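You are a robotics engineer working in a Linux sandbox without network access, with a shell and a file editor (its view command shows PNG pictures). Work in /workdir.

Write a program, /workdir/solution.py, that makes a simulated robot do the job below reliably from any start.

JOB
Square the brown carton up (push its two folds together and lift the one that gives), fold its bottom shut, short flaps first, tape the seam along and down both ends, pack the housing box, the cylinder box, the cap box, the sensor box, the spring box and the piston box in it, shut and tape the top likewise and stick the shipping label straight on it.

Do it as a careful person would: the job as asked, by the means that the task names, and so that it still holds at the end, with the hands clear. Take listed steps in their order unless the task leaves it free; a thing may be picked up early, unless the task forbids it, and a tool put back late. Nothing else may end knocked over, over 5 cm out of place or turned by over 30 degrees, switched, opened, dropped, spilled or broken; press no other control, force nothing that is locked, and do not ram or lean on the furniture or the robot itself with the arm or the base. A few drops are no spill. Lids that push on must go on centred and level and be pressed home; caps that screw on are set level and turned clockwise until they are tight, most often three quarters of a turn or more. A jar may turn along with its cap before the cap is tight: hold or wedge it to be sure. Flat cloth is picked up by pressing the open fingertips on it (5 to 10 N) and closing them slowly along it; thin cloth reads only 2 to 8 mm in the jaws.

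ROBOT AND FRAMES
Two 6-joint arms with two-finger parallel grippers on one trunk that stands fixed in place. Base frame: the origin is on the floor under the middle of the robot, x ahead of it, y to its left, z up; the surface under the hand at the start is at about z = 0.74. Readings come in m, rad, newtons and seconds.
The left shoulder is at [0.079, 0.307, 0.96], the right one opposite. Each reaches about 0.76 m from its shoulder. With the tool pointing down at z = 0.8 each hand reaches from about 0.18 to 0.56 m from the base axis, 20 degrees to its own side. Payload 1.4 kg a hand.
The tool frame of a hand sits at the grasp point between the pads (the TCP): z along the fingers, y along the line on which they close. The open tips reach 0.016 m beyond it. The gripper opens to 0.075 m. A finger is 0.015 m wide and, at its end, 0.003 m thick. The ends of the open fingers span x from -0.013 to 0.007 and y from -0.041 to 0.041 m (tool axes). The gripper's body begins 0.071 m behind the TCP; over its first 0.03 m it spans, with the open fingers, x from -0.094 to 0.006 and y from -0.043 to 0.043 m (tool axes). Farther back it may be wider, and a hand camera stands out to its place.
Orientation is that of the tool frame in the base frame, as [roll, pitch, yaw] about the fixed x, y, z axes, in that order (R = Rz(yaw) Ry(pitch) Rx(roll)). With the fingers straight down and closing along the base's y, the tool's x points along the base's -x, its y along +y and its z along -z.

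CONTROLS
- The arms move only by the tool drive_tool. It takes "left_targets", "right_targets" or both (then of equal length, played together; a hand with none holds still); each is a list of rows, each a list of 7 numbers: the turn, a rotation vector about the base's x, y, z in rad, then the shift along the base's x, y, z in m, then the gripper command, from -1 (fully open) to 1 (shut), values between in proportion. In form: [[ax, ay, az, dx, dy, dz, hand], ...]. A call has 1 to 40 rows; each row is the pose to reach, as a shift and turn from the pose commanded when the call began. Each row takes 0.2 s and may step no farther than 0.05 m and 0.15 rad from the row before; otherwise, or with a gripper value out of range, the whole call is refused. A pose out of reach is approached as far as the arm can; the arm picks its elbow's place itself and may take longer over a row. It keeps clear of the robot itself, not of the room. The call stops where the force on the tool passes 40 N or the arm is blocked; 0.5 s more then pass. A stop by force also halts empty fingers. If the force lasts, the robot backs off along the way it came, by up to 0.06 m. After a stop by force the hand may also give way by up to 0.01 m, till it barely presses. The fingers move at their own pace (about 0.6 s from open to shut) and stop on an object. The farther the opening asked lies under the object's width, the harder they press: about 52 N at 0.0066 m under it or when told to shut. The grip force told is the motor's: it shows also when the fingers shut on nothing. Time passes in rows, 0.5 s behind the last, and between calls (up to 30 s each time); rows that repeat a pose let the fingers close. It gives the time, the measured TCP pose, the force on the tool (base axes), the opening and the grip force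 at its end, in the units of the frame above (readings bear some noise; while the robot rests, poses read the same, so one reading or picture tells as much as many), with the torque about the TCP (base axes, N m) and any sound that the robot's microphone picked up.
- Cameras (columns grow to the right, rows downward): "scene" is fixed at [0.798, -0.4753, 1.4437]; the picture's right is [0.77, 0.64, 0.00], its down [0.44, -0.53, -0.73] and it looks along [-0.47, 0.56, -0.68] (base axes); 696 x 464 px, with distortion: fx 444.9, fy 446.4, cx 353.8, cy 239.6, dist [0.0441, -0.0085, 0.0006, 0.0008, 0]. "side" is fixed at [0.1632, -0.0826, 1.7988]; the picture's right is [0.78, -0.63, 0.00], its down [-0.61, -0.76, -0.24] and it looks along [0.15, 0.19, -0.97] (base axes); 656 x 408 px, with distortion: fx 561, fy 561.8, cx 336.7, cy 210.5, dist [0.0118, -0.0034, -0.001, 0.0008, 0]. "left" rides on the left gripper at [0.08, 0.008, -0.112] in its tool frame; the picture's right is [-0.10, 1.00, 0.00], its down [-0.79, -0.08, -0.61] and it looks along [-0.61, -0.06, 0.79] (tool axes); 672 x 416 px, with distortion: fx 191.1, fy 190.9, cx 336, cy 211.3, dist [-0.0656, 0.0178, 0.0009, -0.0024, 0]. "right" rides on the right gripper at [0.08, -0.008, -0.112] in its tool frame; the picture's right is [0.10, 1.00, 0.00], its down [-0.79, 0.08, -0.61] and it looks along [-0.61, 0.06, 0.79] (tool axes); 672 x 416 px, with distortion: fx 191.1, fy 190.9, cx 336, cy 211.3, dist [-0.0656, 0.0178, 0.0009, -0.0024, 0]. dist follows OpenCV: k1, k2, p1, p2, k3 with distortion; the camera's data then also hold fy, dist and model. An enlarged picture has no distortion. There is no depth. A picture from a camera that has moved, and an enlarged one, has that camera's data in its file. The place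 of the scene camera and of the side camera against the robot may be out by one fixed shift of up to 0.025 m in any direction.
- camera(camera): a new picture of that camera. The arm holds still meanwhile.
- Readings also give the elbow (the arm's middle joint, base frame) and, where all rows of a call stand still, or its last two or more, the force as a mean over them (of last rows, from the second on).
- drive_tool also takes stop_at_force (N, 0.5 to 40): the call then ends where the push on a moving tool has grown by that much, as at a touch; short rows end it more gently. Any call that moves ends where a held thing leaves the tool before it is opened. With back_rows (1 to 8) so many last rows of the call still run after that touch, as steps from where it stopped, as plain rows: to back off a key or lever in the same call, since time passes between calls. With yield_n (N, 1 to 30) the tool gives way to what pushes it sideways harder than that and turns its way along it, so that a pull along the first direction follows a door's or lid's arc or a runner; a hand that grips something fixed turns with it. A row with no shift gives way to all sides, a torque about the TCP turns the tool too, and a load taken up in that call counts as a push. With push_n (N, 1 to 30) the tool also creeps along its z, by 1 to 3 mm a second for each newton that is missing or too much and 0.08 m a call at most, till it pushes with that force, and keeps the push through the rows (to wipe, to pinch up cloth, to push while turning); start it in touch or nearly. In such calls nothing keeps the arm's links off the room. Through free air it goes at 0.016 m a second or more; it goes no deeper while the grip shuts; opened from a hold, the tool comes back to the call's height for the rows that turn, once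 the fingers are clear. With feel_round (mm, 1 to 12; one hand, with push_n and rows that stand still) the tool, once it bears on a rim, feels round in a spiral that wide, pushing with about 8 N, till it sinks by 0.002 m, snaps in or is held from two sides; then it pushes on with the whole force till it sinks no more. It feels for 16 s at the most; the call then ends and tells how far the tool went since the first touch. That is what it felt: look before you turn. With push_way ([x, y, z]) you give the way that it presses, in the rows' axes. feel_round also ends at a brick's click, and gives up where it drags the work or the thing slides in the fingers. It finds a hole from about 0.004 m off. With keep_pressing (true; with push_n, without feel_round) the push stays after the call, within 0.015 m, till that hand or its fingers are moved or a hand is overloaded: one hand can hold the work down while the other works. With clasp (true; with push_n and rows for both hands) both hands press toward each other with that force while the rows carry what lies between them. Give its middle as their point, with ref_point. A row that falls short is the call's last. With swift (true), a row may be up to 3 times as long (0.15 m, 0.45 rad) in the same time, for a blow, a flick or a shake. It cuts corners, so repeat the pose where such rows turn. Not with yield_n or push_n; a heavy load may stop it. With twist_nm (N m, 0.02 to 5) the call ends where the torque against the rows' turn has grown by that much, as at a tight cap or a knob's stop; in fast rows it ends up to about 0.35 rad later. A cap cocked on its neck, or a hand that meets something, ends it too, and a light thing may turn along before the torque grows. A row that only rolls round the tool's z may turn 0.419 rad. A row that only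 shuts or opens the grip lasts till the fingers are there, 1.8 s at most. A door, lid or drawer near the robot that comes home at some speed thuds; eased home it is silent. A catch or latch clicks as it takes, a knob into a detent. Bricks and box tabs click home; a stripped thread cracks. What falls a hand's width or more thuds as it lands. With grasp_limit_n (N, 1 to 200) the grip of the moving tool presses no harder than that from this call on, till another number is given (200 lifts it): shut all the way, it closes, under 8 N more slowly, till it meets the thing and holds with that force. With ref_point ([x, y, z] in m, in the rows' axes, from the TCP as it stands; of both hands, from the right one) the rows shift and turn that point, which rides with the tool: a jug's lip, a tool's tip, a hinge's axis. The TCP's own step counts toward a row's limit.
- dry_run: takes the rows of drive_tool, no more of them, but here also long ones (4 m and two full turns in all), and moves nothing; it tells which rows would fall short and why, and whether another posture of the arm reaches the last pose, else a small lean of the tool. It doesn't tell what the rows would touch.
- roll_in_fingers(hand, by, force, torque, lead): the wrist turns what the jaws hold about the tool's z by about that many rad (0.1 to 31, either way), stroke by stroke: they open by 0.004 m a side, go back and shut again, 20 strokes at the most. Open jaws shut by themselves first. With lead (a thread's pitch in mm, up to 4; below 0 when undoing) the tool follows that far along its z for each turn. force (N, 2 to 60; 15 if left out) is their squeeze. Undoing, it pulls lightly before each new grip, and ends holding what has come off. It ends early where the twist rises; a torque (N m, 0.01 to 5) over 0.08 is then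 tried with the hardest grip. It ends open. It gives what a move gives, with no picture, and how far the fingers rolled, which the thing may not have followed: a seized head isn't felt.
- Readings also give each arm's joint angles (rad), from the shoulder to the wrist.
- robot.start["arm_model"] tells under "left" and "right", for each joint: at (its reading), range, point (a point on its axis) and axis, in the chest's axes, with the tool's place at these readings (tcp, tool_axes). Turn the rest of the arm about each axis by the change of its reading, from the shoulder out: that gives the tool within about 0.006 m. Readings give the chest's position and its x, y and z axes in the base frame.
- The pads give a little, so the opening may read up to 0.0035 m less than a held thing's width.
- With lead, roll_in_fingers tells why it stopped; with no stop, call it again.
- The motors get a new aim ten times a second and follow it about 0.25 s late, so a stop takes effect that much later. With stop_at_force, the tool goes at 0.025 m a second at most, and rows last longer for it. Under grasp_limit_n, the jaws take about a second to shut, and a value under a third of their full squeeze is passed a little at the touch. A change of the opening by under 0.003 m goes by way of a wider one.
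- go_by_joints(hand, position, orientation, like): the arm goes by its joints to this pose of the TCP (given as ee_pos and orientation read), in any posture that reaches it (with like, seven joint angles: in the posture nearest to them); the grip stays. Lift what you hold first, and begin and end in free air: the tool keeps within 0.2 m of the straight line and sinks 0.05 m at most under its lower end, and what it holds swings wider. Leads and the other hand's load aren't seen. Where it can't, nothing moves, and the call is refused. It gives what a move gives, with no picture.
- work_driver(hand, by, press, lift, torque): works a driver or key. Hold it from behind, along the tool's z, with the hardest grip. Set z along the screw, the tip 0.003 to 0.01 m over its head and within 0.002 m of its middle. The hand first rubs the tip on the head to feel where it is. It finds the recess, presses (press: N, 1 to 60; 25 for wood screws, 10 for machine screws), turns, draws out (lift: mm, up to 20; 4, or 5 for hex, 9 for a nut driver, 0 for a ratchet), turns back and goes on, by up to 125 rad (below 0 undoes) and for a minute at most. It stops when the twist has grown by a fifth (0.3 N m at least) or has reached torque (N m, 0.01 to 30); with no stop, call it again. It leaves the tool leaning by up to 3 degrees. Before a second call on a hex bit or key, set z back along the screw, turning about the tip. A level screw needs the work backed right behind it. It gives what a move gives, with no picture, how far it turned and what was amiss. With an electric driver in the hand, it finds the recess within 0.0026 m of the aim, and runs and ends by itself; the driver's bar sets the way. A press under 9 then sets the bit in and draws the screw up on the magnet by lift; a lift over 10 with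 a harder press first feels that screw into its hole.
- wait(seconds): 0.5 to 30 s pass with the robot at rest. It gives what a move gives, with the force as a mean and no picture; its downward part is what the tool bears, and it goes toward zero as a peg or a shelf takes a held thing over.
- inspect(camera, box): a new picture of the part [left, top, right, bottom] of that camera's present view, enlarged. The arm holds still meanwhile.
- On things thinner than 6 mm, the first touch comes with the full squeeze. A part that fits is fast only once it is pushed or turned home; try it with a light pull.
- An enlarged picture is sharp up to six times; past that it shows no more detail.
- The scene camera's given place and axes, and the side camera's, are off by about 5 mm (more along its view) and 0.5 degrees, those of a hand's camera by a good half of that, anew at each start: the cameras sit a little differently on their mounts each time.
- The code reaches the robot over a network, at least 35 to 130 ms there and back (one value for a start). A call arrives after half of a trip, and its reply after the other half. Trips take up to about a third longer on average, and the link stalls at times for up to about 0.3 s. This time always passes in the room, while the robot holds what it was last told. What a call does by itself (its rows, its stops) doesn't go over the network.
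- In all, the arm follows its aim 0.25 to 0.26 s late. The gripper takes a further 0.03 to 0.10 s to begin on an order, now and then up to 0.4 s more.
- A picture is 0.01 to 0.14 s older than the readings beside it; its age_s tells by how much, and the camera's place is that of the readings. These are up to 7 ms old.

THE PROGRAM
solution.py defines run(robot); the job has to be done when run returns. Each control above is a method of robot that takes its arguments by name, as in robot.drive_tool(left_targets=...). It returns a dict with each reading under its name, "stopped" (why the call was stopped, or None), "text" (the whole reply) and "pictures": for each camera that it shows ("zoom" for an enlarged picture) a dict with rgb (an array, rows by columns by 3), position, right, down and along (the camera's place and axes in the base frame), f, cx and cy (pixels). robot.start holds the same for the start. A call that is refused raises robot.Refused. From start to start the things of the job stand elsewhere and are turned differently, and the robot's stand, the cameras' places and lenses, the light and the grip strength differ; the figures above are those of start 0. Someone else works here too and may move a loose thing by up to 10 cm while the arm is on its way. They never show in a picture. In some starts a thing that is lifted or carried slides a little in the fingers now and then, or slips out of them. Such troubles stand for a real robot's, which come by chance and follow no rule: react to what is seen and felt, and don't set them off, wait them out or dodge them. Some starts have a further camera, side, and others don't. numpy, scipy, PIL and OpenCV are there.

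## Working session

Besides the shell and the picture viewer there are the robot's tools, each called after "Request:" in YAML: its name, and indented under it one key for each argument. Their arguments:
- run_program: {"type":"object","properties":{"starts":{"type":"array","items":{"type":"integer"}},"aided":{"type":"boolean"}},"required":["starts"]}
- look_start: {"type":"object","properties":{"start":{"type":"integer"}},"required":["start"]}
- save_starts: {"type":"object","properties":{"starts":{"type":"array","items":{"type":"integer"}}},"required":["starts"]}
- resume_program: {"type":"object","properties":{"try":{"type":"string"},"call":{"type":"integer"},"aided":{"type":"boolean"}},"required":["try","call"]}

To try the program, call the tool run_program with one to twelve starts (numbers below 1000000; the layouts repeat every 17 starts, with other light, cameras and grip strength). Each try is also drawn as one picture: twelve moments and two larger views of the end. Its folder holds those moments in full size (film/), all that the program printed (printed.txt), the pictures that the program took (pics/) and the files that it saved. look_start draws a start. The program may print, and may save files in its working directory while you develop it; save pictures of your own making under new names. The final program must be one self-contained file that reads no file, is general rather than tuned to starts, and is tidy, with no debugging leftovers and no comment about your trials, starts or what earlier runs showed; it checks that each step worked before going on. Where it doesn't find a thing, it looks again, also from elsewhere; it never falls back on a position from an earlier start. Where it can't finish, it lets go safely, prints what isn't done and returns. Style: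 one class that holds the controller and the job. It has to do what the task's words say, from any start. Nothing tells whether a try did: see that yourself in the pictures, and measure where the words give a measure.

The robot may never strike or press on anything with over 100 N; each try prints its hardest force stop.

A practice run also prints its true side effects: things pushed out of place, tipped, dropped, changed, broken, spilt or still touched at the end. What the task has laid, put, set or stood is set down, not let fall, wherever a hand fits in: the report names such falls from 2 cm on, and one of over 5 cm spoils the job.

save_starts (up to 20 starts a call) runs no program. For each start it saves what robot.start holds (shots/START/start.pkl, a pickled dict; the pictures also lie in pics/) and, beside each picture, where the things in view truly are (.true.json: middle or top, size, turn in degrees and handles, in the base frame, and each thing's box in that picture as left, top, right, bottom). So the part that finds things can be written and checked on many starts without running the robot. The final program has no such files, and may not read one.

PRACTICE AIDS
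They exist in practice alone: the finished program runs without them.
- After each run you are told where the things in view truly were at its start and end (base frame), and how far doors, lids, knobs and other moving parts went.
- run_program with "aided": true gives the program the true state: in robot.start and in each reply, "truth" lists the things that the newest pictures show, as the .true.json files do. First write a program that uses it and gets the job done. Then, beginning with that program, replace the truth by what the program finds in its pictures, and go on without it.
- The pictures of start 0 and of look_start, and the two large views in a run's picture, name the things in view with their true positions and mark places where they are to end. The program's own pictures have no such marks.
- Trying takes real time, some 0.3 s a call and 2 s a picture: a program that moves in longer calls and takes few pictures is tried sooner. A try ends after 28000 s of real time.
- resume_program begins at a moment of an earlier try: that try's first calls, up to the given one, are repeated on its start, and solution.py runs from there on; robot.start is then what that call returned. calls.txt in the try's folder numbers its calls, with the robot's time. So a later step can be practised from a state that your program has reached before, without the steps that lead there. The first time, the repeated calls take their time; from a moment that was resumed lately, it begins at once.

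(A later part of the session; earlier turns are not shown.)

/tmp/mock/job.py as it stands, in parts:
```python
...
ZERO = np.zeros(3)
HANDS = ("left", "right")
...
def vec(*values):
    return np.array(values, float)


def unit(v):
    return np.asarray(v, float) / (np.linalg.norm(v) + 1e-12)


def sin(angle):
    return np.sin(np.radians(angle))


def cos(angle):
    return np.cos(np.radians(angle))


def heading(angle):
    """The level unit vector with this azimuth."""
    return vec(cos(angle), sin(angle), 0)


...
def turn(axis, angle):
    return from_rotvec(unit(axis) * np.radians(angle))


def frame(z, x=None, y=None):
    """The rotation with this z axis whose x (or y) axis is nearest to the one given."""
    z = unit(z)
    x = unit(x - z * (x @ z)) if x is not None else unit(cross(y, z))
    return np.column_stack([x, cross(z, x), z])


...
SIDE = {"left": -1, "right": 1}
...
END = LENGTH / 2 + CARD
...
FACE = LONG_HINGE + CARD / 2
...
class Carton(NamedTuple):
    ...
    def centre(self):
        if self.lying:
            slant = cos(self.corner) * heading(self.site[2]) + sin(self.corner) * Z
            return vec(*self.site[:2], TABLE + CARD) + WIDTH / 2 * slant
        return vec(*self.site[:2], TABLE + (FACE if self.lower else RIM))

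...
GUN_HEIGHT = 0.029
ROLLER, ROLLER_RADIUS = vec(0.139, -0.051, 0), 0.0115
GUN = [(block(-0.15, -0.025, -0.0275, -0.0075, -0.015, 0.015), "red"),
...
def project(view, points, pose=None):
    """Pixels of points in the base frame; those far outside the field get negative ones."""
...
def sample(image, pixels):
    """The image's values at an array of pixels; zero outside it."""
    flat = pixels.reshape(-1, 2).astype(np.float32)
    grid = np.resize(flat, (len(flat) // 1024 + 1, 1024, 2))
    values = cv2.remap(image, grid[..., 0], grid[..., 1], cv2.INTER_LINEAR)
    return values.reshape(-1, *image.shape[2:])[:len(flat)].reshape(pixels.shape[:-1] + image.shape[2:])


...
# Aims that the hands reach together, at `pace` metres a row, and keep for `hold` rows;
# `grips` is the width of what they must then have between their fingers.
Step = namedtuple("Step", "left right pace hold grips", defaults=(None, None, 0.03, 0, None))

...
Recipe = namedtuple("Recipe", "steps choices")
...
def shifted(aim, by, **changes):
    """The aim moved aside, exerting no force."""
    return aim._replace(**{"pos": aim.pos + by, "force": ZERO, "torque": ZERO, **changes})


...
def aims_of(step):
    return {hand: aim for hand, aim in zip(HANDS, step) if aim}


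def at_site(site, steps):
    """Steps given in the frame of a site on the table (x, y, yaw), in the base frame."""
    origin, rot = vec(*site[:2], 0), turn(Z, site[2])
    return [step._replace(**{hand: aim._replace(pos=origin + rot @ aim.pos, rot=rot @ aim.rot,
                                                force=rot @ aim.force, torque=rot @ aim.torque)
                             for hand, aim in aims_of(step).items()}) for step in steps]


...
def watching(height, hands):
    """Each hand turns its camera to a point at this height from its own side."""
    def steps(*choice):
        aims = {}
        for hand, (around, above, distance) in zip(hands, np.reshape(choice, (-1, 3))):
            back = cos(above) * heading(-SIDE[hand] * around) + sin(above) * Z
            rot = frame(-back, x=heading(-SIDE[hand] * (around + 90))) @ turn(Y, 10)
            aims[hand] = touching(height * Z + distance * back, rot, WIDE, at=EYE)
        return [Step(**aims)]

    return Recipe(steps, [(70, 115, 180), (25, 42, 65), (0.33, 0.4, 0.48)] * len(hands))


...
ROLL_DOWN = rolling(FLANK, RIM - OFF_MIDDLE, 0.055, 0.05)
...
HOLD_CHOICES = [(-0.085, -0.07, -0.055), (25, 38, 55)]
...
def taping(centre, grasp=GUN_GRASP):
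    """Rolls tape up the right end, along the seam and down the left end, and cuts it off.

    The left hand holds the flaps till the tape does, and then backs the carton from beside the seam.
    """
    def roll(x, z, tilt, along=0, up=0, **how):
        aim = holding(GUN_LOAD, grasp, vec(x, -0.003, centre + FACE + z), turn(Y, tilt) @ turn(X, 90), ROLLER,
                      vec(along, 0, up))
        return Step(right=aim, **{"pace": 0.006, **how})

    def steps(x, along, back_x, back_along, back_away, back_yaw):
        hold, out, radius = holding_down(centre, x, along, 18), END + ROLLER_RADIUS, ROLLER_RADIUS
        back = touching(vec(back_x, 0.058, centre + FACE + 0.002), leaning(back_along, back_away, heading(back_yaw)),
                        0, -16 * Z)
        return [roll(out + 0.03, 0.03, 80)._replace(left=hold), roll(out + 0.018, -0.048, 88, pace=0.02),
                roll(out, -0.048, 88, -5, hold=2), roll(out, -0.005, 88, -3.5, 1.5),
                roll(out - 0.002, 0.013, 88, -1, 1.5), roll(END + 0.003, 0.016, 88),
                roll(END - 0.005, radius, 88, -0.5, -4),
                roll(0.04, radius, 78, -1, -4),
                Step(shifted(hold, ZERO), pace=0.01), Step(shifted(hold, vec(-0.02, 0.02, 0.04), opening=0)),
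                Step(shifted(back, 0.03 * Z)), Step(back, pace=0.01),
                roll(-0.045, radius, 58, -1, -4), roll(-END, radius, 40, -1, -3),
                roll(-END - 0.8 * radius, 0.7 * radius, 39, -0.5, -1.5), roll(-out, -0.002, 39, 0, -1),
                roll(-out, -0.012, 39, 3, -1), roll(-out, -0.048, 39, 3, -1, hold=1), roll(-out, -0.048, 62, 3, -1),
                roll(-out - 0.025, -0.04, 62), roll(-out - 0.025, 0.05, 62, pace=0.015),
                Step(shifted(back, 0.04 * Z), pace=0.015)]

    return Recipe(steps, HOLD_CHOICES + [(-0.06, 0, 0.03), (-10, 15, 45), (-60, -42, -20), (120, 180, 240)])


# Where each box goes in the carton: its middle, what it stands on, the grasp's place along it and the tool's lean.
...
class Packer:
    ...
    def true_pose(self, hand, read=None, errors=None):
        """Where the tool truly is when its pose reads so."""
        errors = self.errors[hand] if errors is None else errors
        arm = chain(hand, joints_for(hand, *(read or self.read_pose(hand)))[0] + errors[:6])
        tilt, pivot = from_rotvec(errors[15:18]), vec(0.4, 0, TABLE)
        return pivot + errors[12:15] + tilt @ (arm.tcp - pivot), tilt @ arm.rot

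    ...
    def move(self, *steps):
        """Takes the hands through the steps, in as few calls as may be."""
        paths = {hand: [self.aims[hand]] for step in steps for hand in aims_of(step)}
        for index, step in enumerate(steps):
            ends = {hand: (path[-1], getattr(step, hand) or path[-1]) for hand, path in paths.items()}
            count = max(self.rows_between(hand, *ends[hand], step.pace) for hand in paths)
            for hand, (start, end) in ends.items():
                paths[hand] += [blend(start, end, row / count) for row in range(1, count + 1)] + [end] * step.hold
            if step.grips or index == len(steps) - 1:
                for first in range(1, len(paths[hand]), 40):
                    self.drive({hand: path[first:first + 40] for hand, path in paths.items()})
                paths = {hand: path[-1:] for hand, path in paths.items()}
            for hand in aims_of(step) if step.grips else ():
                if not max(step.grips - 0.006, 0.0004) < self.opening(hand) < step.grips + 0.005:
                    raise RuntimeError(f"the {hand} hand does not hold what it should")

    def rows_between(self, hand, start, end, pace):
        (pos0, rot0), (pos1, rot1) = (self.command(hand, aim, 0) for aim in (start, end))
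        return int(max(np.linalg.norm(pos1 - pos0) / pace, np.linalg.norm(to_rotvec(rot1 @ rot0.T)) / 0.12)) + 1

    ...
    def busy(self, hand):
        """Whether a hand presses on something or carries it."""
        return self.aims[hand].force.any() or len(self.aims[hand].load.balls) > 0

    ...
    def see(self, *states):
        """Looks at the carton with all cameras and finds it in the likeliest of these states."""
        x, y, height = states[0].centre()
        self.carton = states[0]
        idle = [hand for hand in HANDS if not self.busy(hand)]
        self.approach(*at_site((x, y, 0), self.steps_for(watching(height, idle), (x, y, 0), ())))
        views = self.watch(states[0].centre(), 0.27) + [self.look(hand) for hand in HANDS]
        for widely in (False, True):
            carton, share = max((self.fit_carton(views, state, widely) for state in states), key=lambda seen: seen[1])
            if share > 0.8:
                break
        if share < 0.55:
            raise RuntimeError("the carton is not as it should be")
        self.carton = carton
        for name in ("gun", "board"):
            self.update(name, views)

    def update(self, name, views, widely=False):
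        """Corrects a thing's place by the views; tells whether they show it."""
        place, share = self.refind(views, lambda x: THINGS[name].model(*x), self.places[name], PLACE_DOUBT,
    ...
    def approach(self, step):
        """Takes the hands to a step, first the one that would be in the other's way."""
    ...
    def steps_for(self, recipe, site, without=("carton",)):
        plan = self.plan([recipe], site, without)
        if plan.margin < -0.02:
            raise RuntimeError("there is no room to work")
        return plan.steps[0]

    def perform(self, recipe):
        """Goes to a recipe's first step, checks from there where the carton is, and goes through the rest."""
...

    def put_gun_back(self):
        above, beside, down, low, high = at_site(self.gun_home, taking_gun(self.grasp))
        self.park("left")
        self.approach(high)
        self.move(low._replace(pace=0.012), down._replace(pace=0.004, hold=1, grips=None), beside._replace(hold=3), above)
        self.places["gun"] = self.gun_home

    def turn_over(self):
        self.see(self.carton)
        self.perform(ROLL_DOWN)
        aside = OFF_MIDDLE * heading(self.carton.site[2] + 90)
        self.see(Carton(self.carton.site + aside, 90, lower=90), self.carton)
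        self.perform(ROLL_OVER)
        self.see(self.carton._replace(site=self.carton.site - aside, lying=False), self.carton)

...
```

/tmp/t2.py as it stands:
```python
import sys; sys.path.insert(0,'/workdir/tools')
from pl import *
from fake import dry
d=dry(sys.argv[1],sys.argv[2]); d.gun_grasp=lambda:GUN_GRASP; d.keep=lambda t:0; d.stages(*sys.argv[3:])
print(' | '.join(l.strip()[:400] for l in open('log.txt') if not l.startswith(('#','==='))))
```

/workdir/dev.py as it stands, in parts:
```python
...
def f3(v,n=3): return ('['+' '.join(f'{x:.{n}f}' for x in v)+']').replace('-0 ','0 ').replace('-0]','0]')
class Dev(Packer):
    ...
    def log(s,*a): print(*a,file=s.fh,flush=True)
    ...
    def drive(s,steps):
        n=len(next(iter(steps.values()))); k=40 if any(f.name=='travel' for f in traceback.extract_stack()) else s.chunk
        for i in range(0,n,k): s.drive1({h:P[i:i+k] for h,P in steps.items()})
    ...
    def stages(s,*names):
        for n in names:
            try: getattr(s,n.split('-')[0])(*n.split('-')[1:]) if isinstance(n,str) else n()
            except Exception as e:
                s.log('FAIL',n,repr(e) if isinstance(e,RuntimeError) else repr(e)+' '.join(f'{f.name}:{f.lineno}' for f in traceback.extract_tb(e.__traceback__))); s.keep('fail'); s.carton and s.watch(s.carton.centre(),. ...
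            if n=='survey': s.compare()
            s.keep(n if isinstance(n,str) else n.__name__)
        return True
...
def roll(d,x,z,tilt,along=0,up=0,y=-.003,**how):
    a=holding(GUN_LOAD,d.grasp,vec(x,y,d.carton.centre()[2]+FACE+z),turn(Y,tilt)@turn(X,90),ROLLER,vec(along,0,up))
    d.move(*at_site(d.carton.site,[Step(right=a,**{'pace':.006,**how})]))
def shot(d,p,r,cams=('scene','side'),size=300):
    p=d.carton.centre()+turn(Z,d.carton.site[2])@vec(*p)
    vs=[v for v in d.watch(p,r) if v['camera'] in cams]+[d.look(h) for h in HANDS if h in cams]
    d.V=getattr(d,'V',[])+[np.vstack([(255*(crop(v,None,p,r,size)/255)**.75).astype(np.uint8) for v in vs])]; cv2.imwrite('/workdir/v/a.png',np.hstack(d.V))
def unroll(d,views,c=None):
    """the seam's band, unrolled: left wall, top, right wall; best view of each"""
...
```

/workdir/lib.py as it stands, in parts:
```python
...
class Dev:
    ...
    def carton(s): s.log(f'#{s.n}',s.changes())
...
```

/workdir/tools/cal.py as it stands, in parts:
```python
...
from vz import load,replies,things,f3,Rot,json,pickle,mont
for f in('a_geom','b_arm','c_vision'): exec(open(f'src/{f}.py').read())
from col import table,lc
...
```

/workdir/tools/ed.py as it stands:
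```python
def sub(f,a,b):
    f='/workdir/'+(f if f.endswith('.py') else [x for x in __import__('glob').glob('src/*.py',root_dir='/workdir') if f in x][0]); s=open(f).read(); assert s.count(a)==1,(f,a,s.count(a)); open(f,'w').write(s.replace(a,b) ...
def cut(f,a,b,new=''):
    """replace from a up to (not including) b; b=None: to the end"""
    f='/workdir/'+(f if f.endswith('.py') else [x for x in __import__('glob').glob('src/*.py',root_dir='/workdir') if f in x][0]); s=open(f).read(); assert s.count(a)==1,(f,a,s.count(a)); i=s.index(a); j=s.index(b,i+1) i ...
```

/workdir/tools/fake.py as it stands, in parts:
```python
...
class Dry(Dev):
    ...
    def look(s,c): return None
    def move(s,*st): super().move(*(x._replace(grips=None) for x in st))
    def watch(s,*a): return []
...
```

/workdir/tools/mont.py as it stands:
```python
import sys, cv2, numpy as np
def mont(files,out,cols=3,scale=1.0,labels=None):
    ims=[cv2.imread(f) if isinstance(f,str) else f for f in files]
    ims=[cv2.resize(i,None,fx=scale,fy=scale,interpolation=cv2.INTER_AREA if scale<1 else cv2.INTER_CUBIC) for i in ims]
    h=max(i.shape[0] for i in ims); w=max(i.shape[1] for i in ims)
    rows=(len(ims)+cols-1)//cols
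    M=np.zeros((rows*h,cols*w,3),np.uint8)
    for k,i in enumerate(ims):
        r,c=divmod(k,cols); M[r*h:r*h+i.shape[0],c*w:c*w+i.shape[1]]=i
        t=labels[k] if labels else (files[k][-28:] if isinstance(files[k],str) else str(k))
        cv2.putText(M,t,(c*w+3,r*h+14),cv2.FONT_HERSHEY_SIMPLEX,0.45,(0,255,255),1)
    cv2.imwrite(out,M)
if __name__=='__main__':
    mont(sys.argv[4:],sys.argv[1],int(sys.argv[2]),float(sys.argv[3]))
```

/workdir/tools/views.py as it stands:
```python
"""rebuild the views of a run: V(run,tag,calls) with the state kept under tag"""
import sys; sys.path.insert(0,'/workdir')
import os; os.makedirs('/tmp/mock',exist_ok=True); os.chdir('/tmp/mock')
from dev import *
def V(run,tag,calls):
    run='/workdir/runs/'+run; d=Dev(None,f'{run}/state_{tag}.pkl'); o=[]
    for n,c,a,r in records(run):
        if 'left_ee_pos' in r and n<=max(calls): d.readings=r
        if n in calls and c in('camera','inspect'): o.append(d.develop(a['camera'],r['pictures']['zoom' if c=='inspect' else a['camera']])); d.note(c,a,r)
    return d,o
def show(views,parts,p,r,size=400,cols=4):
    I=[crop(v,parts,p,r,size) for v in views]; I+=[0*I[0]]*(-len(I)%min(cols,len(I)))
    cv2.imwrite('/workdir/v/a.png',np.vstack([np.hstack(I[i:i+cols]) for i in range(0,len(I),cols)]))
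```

View /workdir/v/a.png

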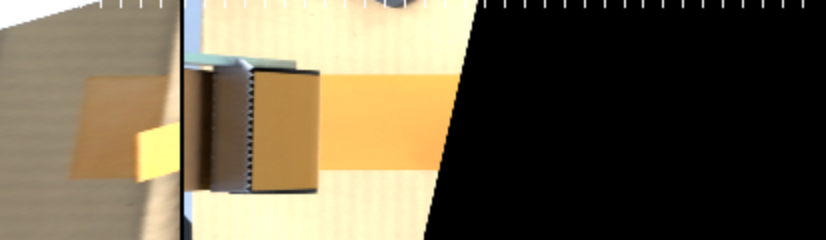

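```bash
cd /workdir
python - <<'E'
import sys; sys.path.insert(0,'tools')
from ed import *
sub('c_vision',"vec(0.139, -0.051, 0), 0.0115","vec(0.142, -0.049, 0), 0.011")
sub('d_aims','''# `grips` is the width of what they must then have between their fingers.
Step = namedtuple("Step", "left right pace hold grips", defaults=(None, None, 0.03, 0, None))''',
'''# `grips` is the width of what they must then have between their fingers. An `exact` step is corrected by the readings.
Step = namedtuple("Step", "left right pace hold grips exact", defaults=(None, None, 0.03, 0, None, False))''')
sub('f_core',"if step.grips or index == len(steps) - 1:","if step.grips or step.exact or index == len(steps) - 1:")
sub('f_core',"                paths = {hand: path[-1:] for hand, path in paths.items()}\n","""                if step.exact:
                    self.settle(step)
                paths = {hand: [self.aims[hand]] for hand in paths}
""")
sub('f_core',"    def rows_between(",'''    def settle(self, step):
        """Nudges the hands till they are at their aims, but for the way in which they press."""
        for _ in range(3):
            nudged = {}
            for hand, aim in aims_of(step).items():
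                pos, rot = self.true_pose(hand)
                miss = aim.pos - pos + (aim.rot - rot) @ aim.at
                miss -= unit(aim.force) * (miss @ unit(aim.force))
                if np.linalg.norm(miss) > 0.002:
                    nudge = np.clip(0.8 * miss, -0.012, 0.012)
                    nudged[hand] = [aim._replace(pos=self.aims[hand].pos + share * nudge) for share in (0.4, 0.8, 1)]
            if not nudged:
                return
            self.drive(nudged)

    def rows_between(''')
cut('e_moves',"        return [roll(out + 0.03","\n\n    return Recipe(steps, HOLD_CHOICES + [(-0.06",
"""        return [roll(out + 0.03, 0.03, 80)._replace(left=hold), roll(out + 0.018, -0.052, 88, pace=0.02, exact=True),
                roll(out, -0.052, 88, -5, hold=2), roll(out, -0.018, 88, -5, 1), roll(out, -0.002, 88, -3.5, 2),
                roll(out - 0.005, 0.008, 88, -2.3, 0.5), roll(END - 0.008, radius, 88, -1.2, -1.5),
                roll(END - 0.02, radius, 88, -1, -5, exact=True), roll(0.035, radius, 78, -0.5, -7, exact=True),
                Step(shifted(hold, ZERO), pace=0.01), Step(shifted(hold, vec(-0.02, 0.02, 0.04), opening=0)),
                Step(shifted(back, 0.03 * Z)), Step(back, pace=0.01),
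                roll(-0.04, radius, 60, -0.5, -7), roll(0.015 - END, radius, 44, -0.5, -6),
                roll(-END - 0.004, 0.01, 41, -0.5, -2), roll(-out - 0.003, 0.002, 41, 0, -0.5),
                roll(-out - 0.005, -0.017, 41), roll(-out, -0.014, 41, 4.5, -0.5, exact=True),
                roll(-out, -0.058, 41, 5, -0.5), roll(-out, -0.056, 62, 3, -1),
                roll(-out - 0.025, -0.05, 62), roll(-out - 0.025, 0.05, 62, pace=0.015),
                Step(shifted(back, 0.04 * Z), pace=0.015)]""")
sub('e_moves',"vec(x, -0.003, centre + FACE + z)","vec(x, -0.002, centre + FACE + z)")
sub('e_moves',"""            back = cos(above) * heading(-SIDE[hand] * around) + sin(above) * Z
            rot = frame(-back, x=heading(-SIDE[hand] * (around + 90))) @ turn(Y, 10)""",
"""            back = cos(above) * heading(SIDE[hand] * (90 - around) - 90) + sin(above) * Z
            rot = frame(-back, x=heading(-SIDE[hand] * around - 90)) @ turn(Y, 10)""")
sub('e_moves',"[(70, 115, 180), (25, 42, 65)","[(-50, 20, 60), (25, 42, 60)")
cut('h_carton',"        x, y, height = states[0].centre()","        views = self.watch(states[0]","""        self.carton = states[0]
        x, y, height = self.carton.centre()
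        site, idle = vec(x, y, self.carton.site[2]), [hand for hand in HANDS if not self.busy(hand)]
        self.approach(*at_site(site, self.steps_for(watching(height, idle), site, ())))
""")
sub('h_carton',"""            self.update(name, views)

    def update""","""            self.update(name, views)
        return views

    def update""")
sub('h_carton',"    def put_gun_back(self):",'''    def tape_profile(self, views):
        """How much yellower the seam is than the card beside it, from the left leg's end to the right one's."""
        top, rot = self.carton.centre() + FACE * Z, turn(Z, self.carton.site[2])
        depths = np.arange(0.014, 0.036, 0.01)
        spots = ([(-END * X - depth * Z, -X) for depth in depths[::-1]]
                 + [(x * X, Z) for x in np.linspace(-0.1, 0.1, 21)] + [(END * X - depth * Z, X) for depth in depths])
        profile = np.full(len(spots), np.nan)
        for index, (spot, normal) in enumerate(spots):
            points = top + (spot + np.outer((-0.008, 0.008, -0.045, 0.045), Y)) @ rot.T
            for view in views:
                pixels = project(view, points)
                if unit(view["pose"][0] - points[0]) @ rot @ normal > 0.25 and sample(view["free"], pixels).min() > 0.9:
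                    yellow = sample(view["tone"], pixels) @ (1, -1, 0)
                    profile[index] = np.fmax(profile[index], yellow[:2].min() - yellow[2:].mean())
        return profile

    def check_tape(self):
        views = self.see(self.carton)
        self.log(f3(self.tape_profile(views) * 100, 0))
        cv2.imwrite(f'tape{self.n}.png', unroll(self, views))

    def put_gun_back(self):''')
sub('h_carton',"        self.see(self.carton)\n        self.perform(ROLL_DOWN)","        self.perform(ROLL_DOWN)")
sub('tools/fake.py',"x._replace(grips=None)","x._replace(grips=None,exact=False)")
E
python /tmp/t2.py 052_start22 shut_bottom take_gun tape put_gun_back turn_over to_packing 
cat > solution.py <<'E'
import sys; sys.path.insert(0,'/workdir')
from dev import *
def run(robot):
    d=Dev(robot,'/workdir/runs/054_start22/state_take_gun.pkl')
    d.chunk=14; d.after=d.roller
    if not d.stages('tape'): return
    d.chunk=40; d.after=None
    d.stages('put_gun_back','check_tape','turn_over','to_packing')
E
```

```text
plan rolling m-5  1s | plan watchin m-2  0s | plan rolling m6  1s | plan watchin m6  0s | plan stowing stowing stowing stowing stowing stowing towing. m12 [410 0 -40] 8s
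```

Request:
resume_program:
  try: "054_start22"
  call: 136
  aided: true

```text
start 22: the program ran to its end; ended at 506 s after 33 calls; force stops 0; side effects: none; picture: runs/059_start22/film.png
truly, at the start (base frame, m): housing box middle [0.559, 0.381, 0.763], turned -103.0 degrees; brown carton inside top [0.429, 0.017, 0.818], turned -93.0 degrees; cylinder box middle [0.526, 0.255, 0.765], turned -108.0 degrees; cap box middle [0.482, 0.401, 0.766], turned -106.0 degrees; sensor box middle [0.449, 0.275, 0.761], turned -102.0 degrees; spring box middle [0.411, 0.42, 0.762], turned -101.0 degrees; piston box middle [0.378, 0.294, 0.763], turned -107.0 degrees; shipping label middle [0.593, -0.413, 0.815], turned -107.0 degrees; brown carton back bottom flap middle [0.376, -0.13, 0.751], turned to 0.0 degrees (shut 90.0, open 0.0); brown carton front bottom flap middle [0.385, 0.019, 0.742], turned to 0.0 degrees (shut 90.0, open 0.0); brown carton left bottom flap middle [0.391, 0.054, 0.748], turned to 0.0 degrees (shut 90.0, open 0.0); brown carton back wall middle [0.459, -0.135, 0.751], turned to 178.0 degrees (shut 90.0, open 0.0); brown carton left wall middle [0.47, 0.049, 0.748], turned to 2.0 degrees (shut 90.0, open 0.0); order board middle [0.46, 0.337, 0.744], turned -105.0 degrees; brown carton back top flap middle [0.543, -0.14, 0.751], turned to 0.0 degrees (shut 90.0, open 0.0); brown carton front top flap middle [0.552, 0.009, 0.742], turned to 0.0 degrees (shut 90.0, open 0.0)
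truly, at the end (base frame, m): brown carton middle [0.342, -0.14, 0.861], turned -41.0 degrees; housing box middle [0.559, 0.381, 0.763], turned -103.0 degrees; brown carton inside top [0.392, -0.082, 0.901], turned -41.0 degrees; cylinder box middle [0.526, 0.255, 0.765], turned -108.0 degrees; cap box middle [0.482, 0.401, 0.766], turned -106.0 degrees; sensor box middle [0.449, 0.275, 0.761], turned -102.0 degrees; spring box middle [0.411, 0.42, 0.762], turned -101.0 degrees; piston box middle [0.378, 0.294, 0.763], turned -107.0 degrees; shipping label middle [0.593, -0.413, 0.815], turned -107.0 degrees; red tape gun middle [0.433, -0.463, 0.769], turned -80.0 degrees; label feeder middle [0.618, -0.421, 0.777], turned -107.0 degrees; brown carton right wall middle [0.479, -0.158, 0.861], turned to 87.5 degrees (shut 90.0, open 0.0); brown carton right top flap middle [0.479, -0.158, 0.782], turned to -0.0 degrees (shut 90.0, open 0.0); hose plug middle [0.648, -0.522, 0.746], turned -90.0 degrees; brown carton front top flap middle [0.342, -0.139, 0.778], turned to 1.4 degrees (shut 90.0, open 0.0); brown carton right bottom flap middle [0.451, -0.132, 0.899], turned to 95.9 degrees (shut 90.0, open 0.0)
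truly, parts that move: brown carton back bottom flap turns from 90 (shut) to 0 (open) degrees: 0 at the start, 0 to 90.5 on the way, 90.4 at the end; brown carton front bottom flap turns from 90 (shut) to 0 (open) degrees: 0 at the start, 0 to 90.6 on the way, 90.4 at the end; brown carton left bottom flap turns from 90 (shut) to 0 (open) degrees: 0 at the start, 0 to 100.8 on the way, 96 at the end; brown carton back wall turns from 90 (shut) to 0 (open) degrees: 178 at the start, 92.5 to 178 on the way, 92.5 at the end; brown carton left wall turns from 90 (shut) to 0 (open) degrees: 2 at the start, 2 to 87.5 on the way, 87.5 at the end; brown carton back top flap turns from 90 (shut) to 0 (open) degrees: 0 at the start, 0 to 0 on the way, 0 at the end; brown carton front top flap turns from 90 (shut) to 0 (open) degrees: 0 at the start, 0 to 1.4 on the way, 1.4 at the end; brown carton left top flap turns from 90 (shut) to 0 (open) degrees: 1.1 at the start, 1.1 to 1.1 on the way, 1.1 at the end
```

```bash
cd /workdir && sed 's/ true-est.*//' runs/059_start22/log.txt | cut -c1-150; python tools/mont.py v/a.png 1 2 runs/059_start22/tape*.png
```

```text
#137  tilt80 ax[0 0] aim[155 -2 30] is[153 -1 33]
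   grasp [-3.7 0.3 3.1] [-0.9 0.4 0.1] 0.61
   plan taping. m5  1s
#141  tilt88 ax[0 0] aim[143 -2 -52] is[140 -4 -53]
#142  tilt88 ax[0 0] aim[144 0 -51] is[144 -1 -50]
#143  tilt88 ax[0 0] aim[143 -1 -52] is[143 -1 -53]
#144  tilt89 ax[0 0] aim[125 -2 -52] is[121 -3 -52]
#145 rip, rip tilt91 ax[1 -1] aim[122 -2 3] is[102 6 13]
#146 rip tilt90 ax[1 0] aim[93 -2 11] is[81 -5 11]
#147  tilt91 ax[1 0] aim[103 0 9] is[83 -2 11]
#148  tilt92 ax[1 0] aim[111 0 7] is[85 -1 11]
#149  tilt92 ax[2 -1] aim[118 -1 6] is[87 0 11]
#150 rip tilt81 ax[0 0] aim[60 -2 9] is[61 0 10]
#151 rip tilt78 ax[0 0] aim[35 -2 11] is[35 -3 10]
#152  tilt78 ax[0 0] aim[35 -2 11] is[33 -2 10]
#153  tilt78 ax[0 0] aim[35 -2 11] is[33 -2 10]
#154 rip tilt73 ax[0 0] aim[16 -2 9] is[17 -2 10]
#155 rip, rip tilt63 ax[0 0] aim[-30 -2 10] is[-31 -2 9]
#156 rip, rip tilt51 ax[0 0] aim[-73 -2 9] is[-75 -1 9]
#157 rip, rip tilt43 ax[2 1] aim[-118 -2 10] is[-129 1 -3]
#158 rip tilt40 ax[-1 0] aim[-124 -2 -14] is[-120 -3 -12]
#159  tilt40 ax[-1 0] aim[-125 -1 -16] is[-120 -3 -14]
#160 rip, snap tilt54 ax[0 0] aim[-123 -2 -60] is[-124 -2 -59]
#161  tilt62 ax[0 0] aim[-149 -2 -36] is[-150 0 -35]
#162  tilt62 ax[0 0] aim[-149 -2 50] is[-149 -1 50]
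#163  tilt62 ax[0 0] aim[-149 -2 50] is[-149 -1 50]
=== tape call 163 t=482 real=88
#165 approac R op21.6 gun[481 -441 873 -79 11]
#166 approac RF[3 1 -4] op21.6 gun[434 -463 836 -80 1]
#167 put_gun R gun[433 -463 769 -80 0]
=== put_gun_back call 167 t=506 real=110
   plan watchin m-21  0s
FAIL check_tape RuntimeError('there is no room to work')
=== fail call 167 t=506 real=110[ WARN:0@0.005] global loadsave.cpp:275 findDecoder imread_('runs/059_start22/tape*.png'): can't open/read file: check file path/integrity
Traceback (most recent call last):
  File "/workdir/tools/mont.py", line 14, in <module>
    mont(sys.argv[4:],sys.argv[1],int(sys.argv[2]),float(sys.argv[3]))
    ~~~~^^^^^^^^^^^^^^^^^^^^^^^^^^^^^^^^^^^^^^^^^^^^^^^^^^^^^^^^^^^^^^
  File "/workdir/tools/mont.py", line 4, in mont
    ims=[cv2.resize(i,None,fx=scale,fy=scale,interpolation=cv2.INTER_AREA if scale<1 else cv2.INTER_CUBIC) for i in ims]
         ~~~~~~~~~~^^^^^^^^^^^^^^^^^^^^^^^^^^^^^^^^^^^^^^^^^^^^^^^^^^^^^^^^^^^^^^^^^^^^^^^^^^^^^^^^^^^^^^^
cv2.error: OpenCV(4.12.0) /io/opencv/modules/imgproc/src/resize.cpp:4208: error: (-215:Assertion failed) !ssize.empty() in function 'resize'
```

View /workdir/v/a.png

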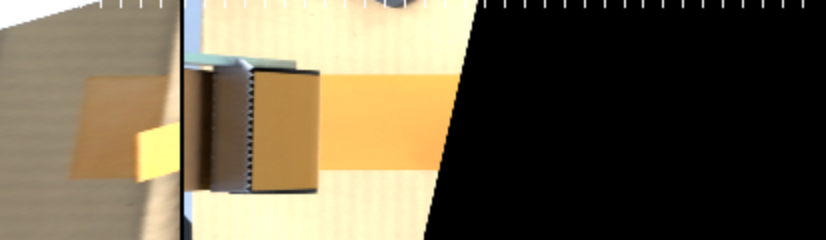

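```bash
cd /workdir && wc -l src/*.py && ls runs | tail -8
```

```text
   96 src/a_geom.py
  104 src/b_arm.py
  431 src/c_vision.py
   96 src/d_aims.py
  305 src/e_moves.py
  324 src/f_core.py
  113 src/g_survey.py
  215 src/h_carton.py
 1684 total
052_start22
053_start22
054_start22
055_start22
056_start22
057_start22
058_start22
059_start22
```

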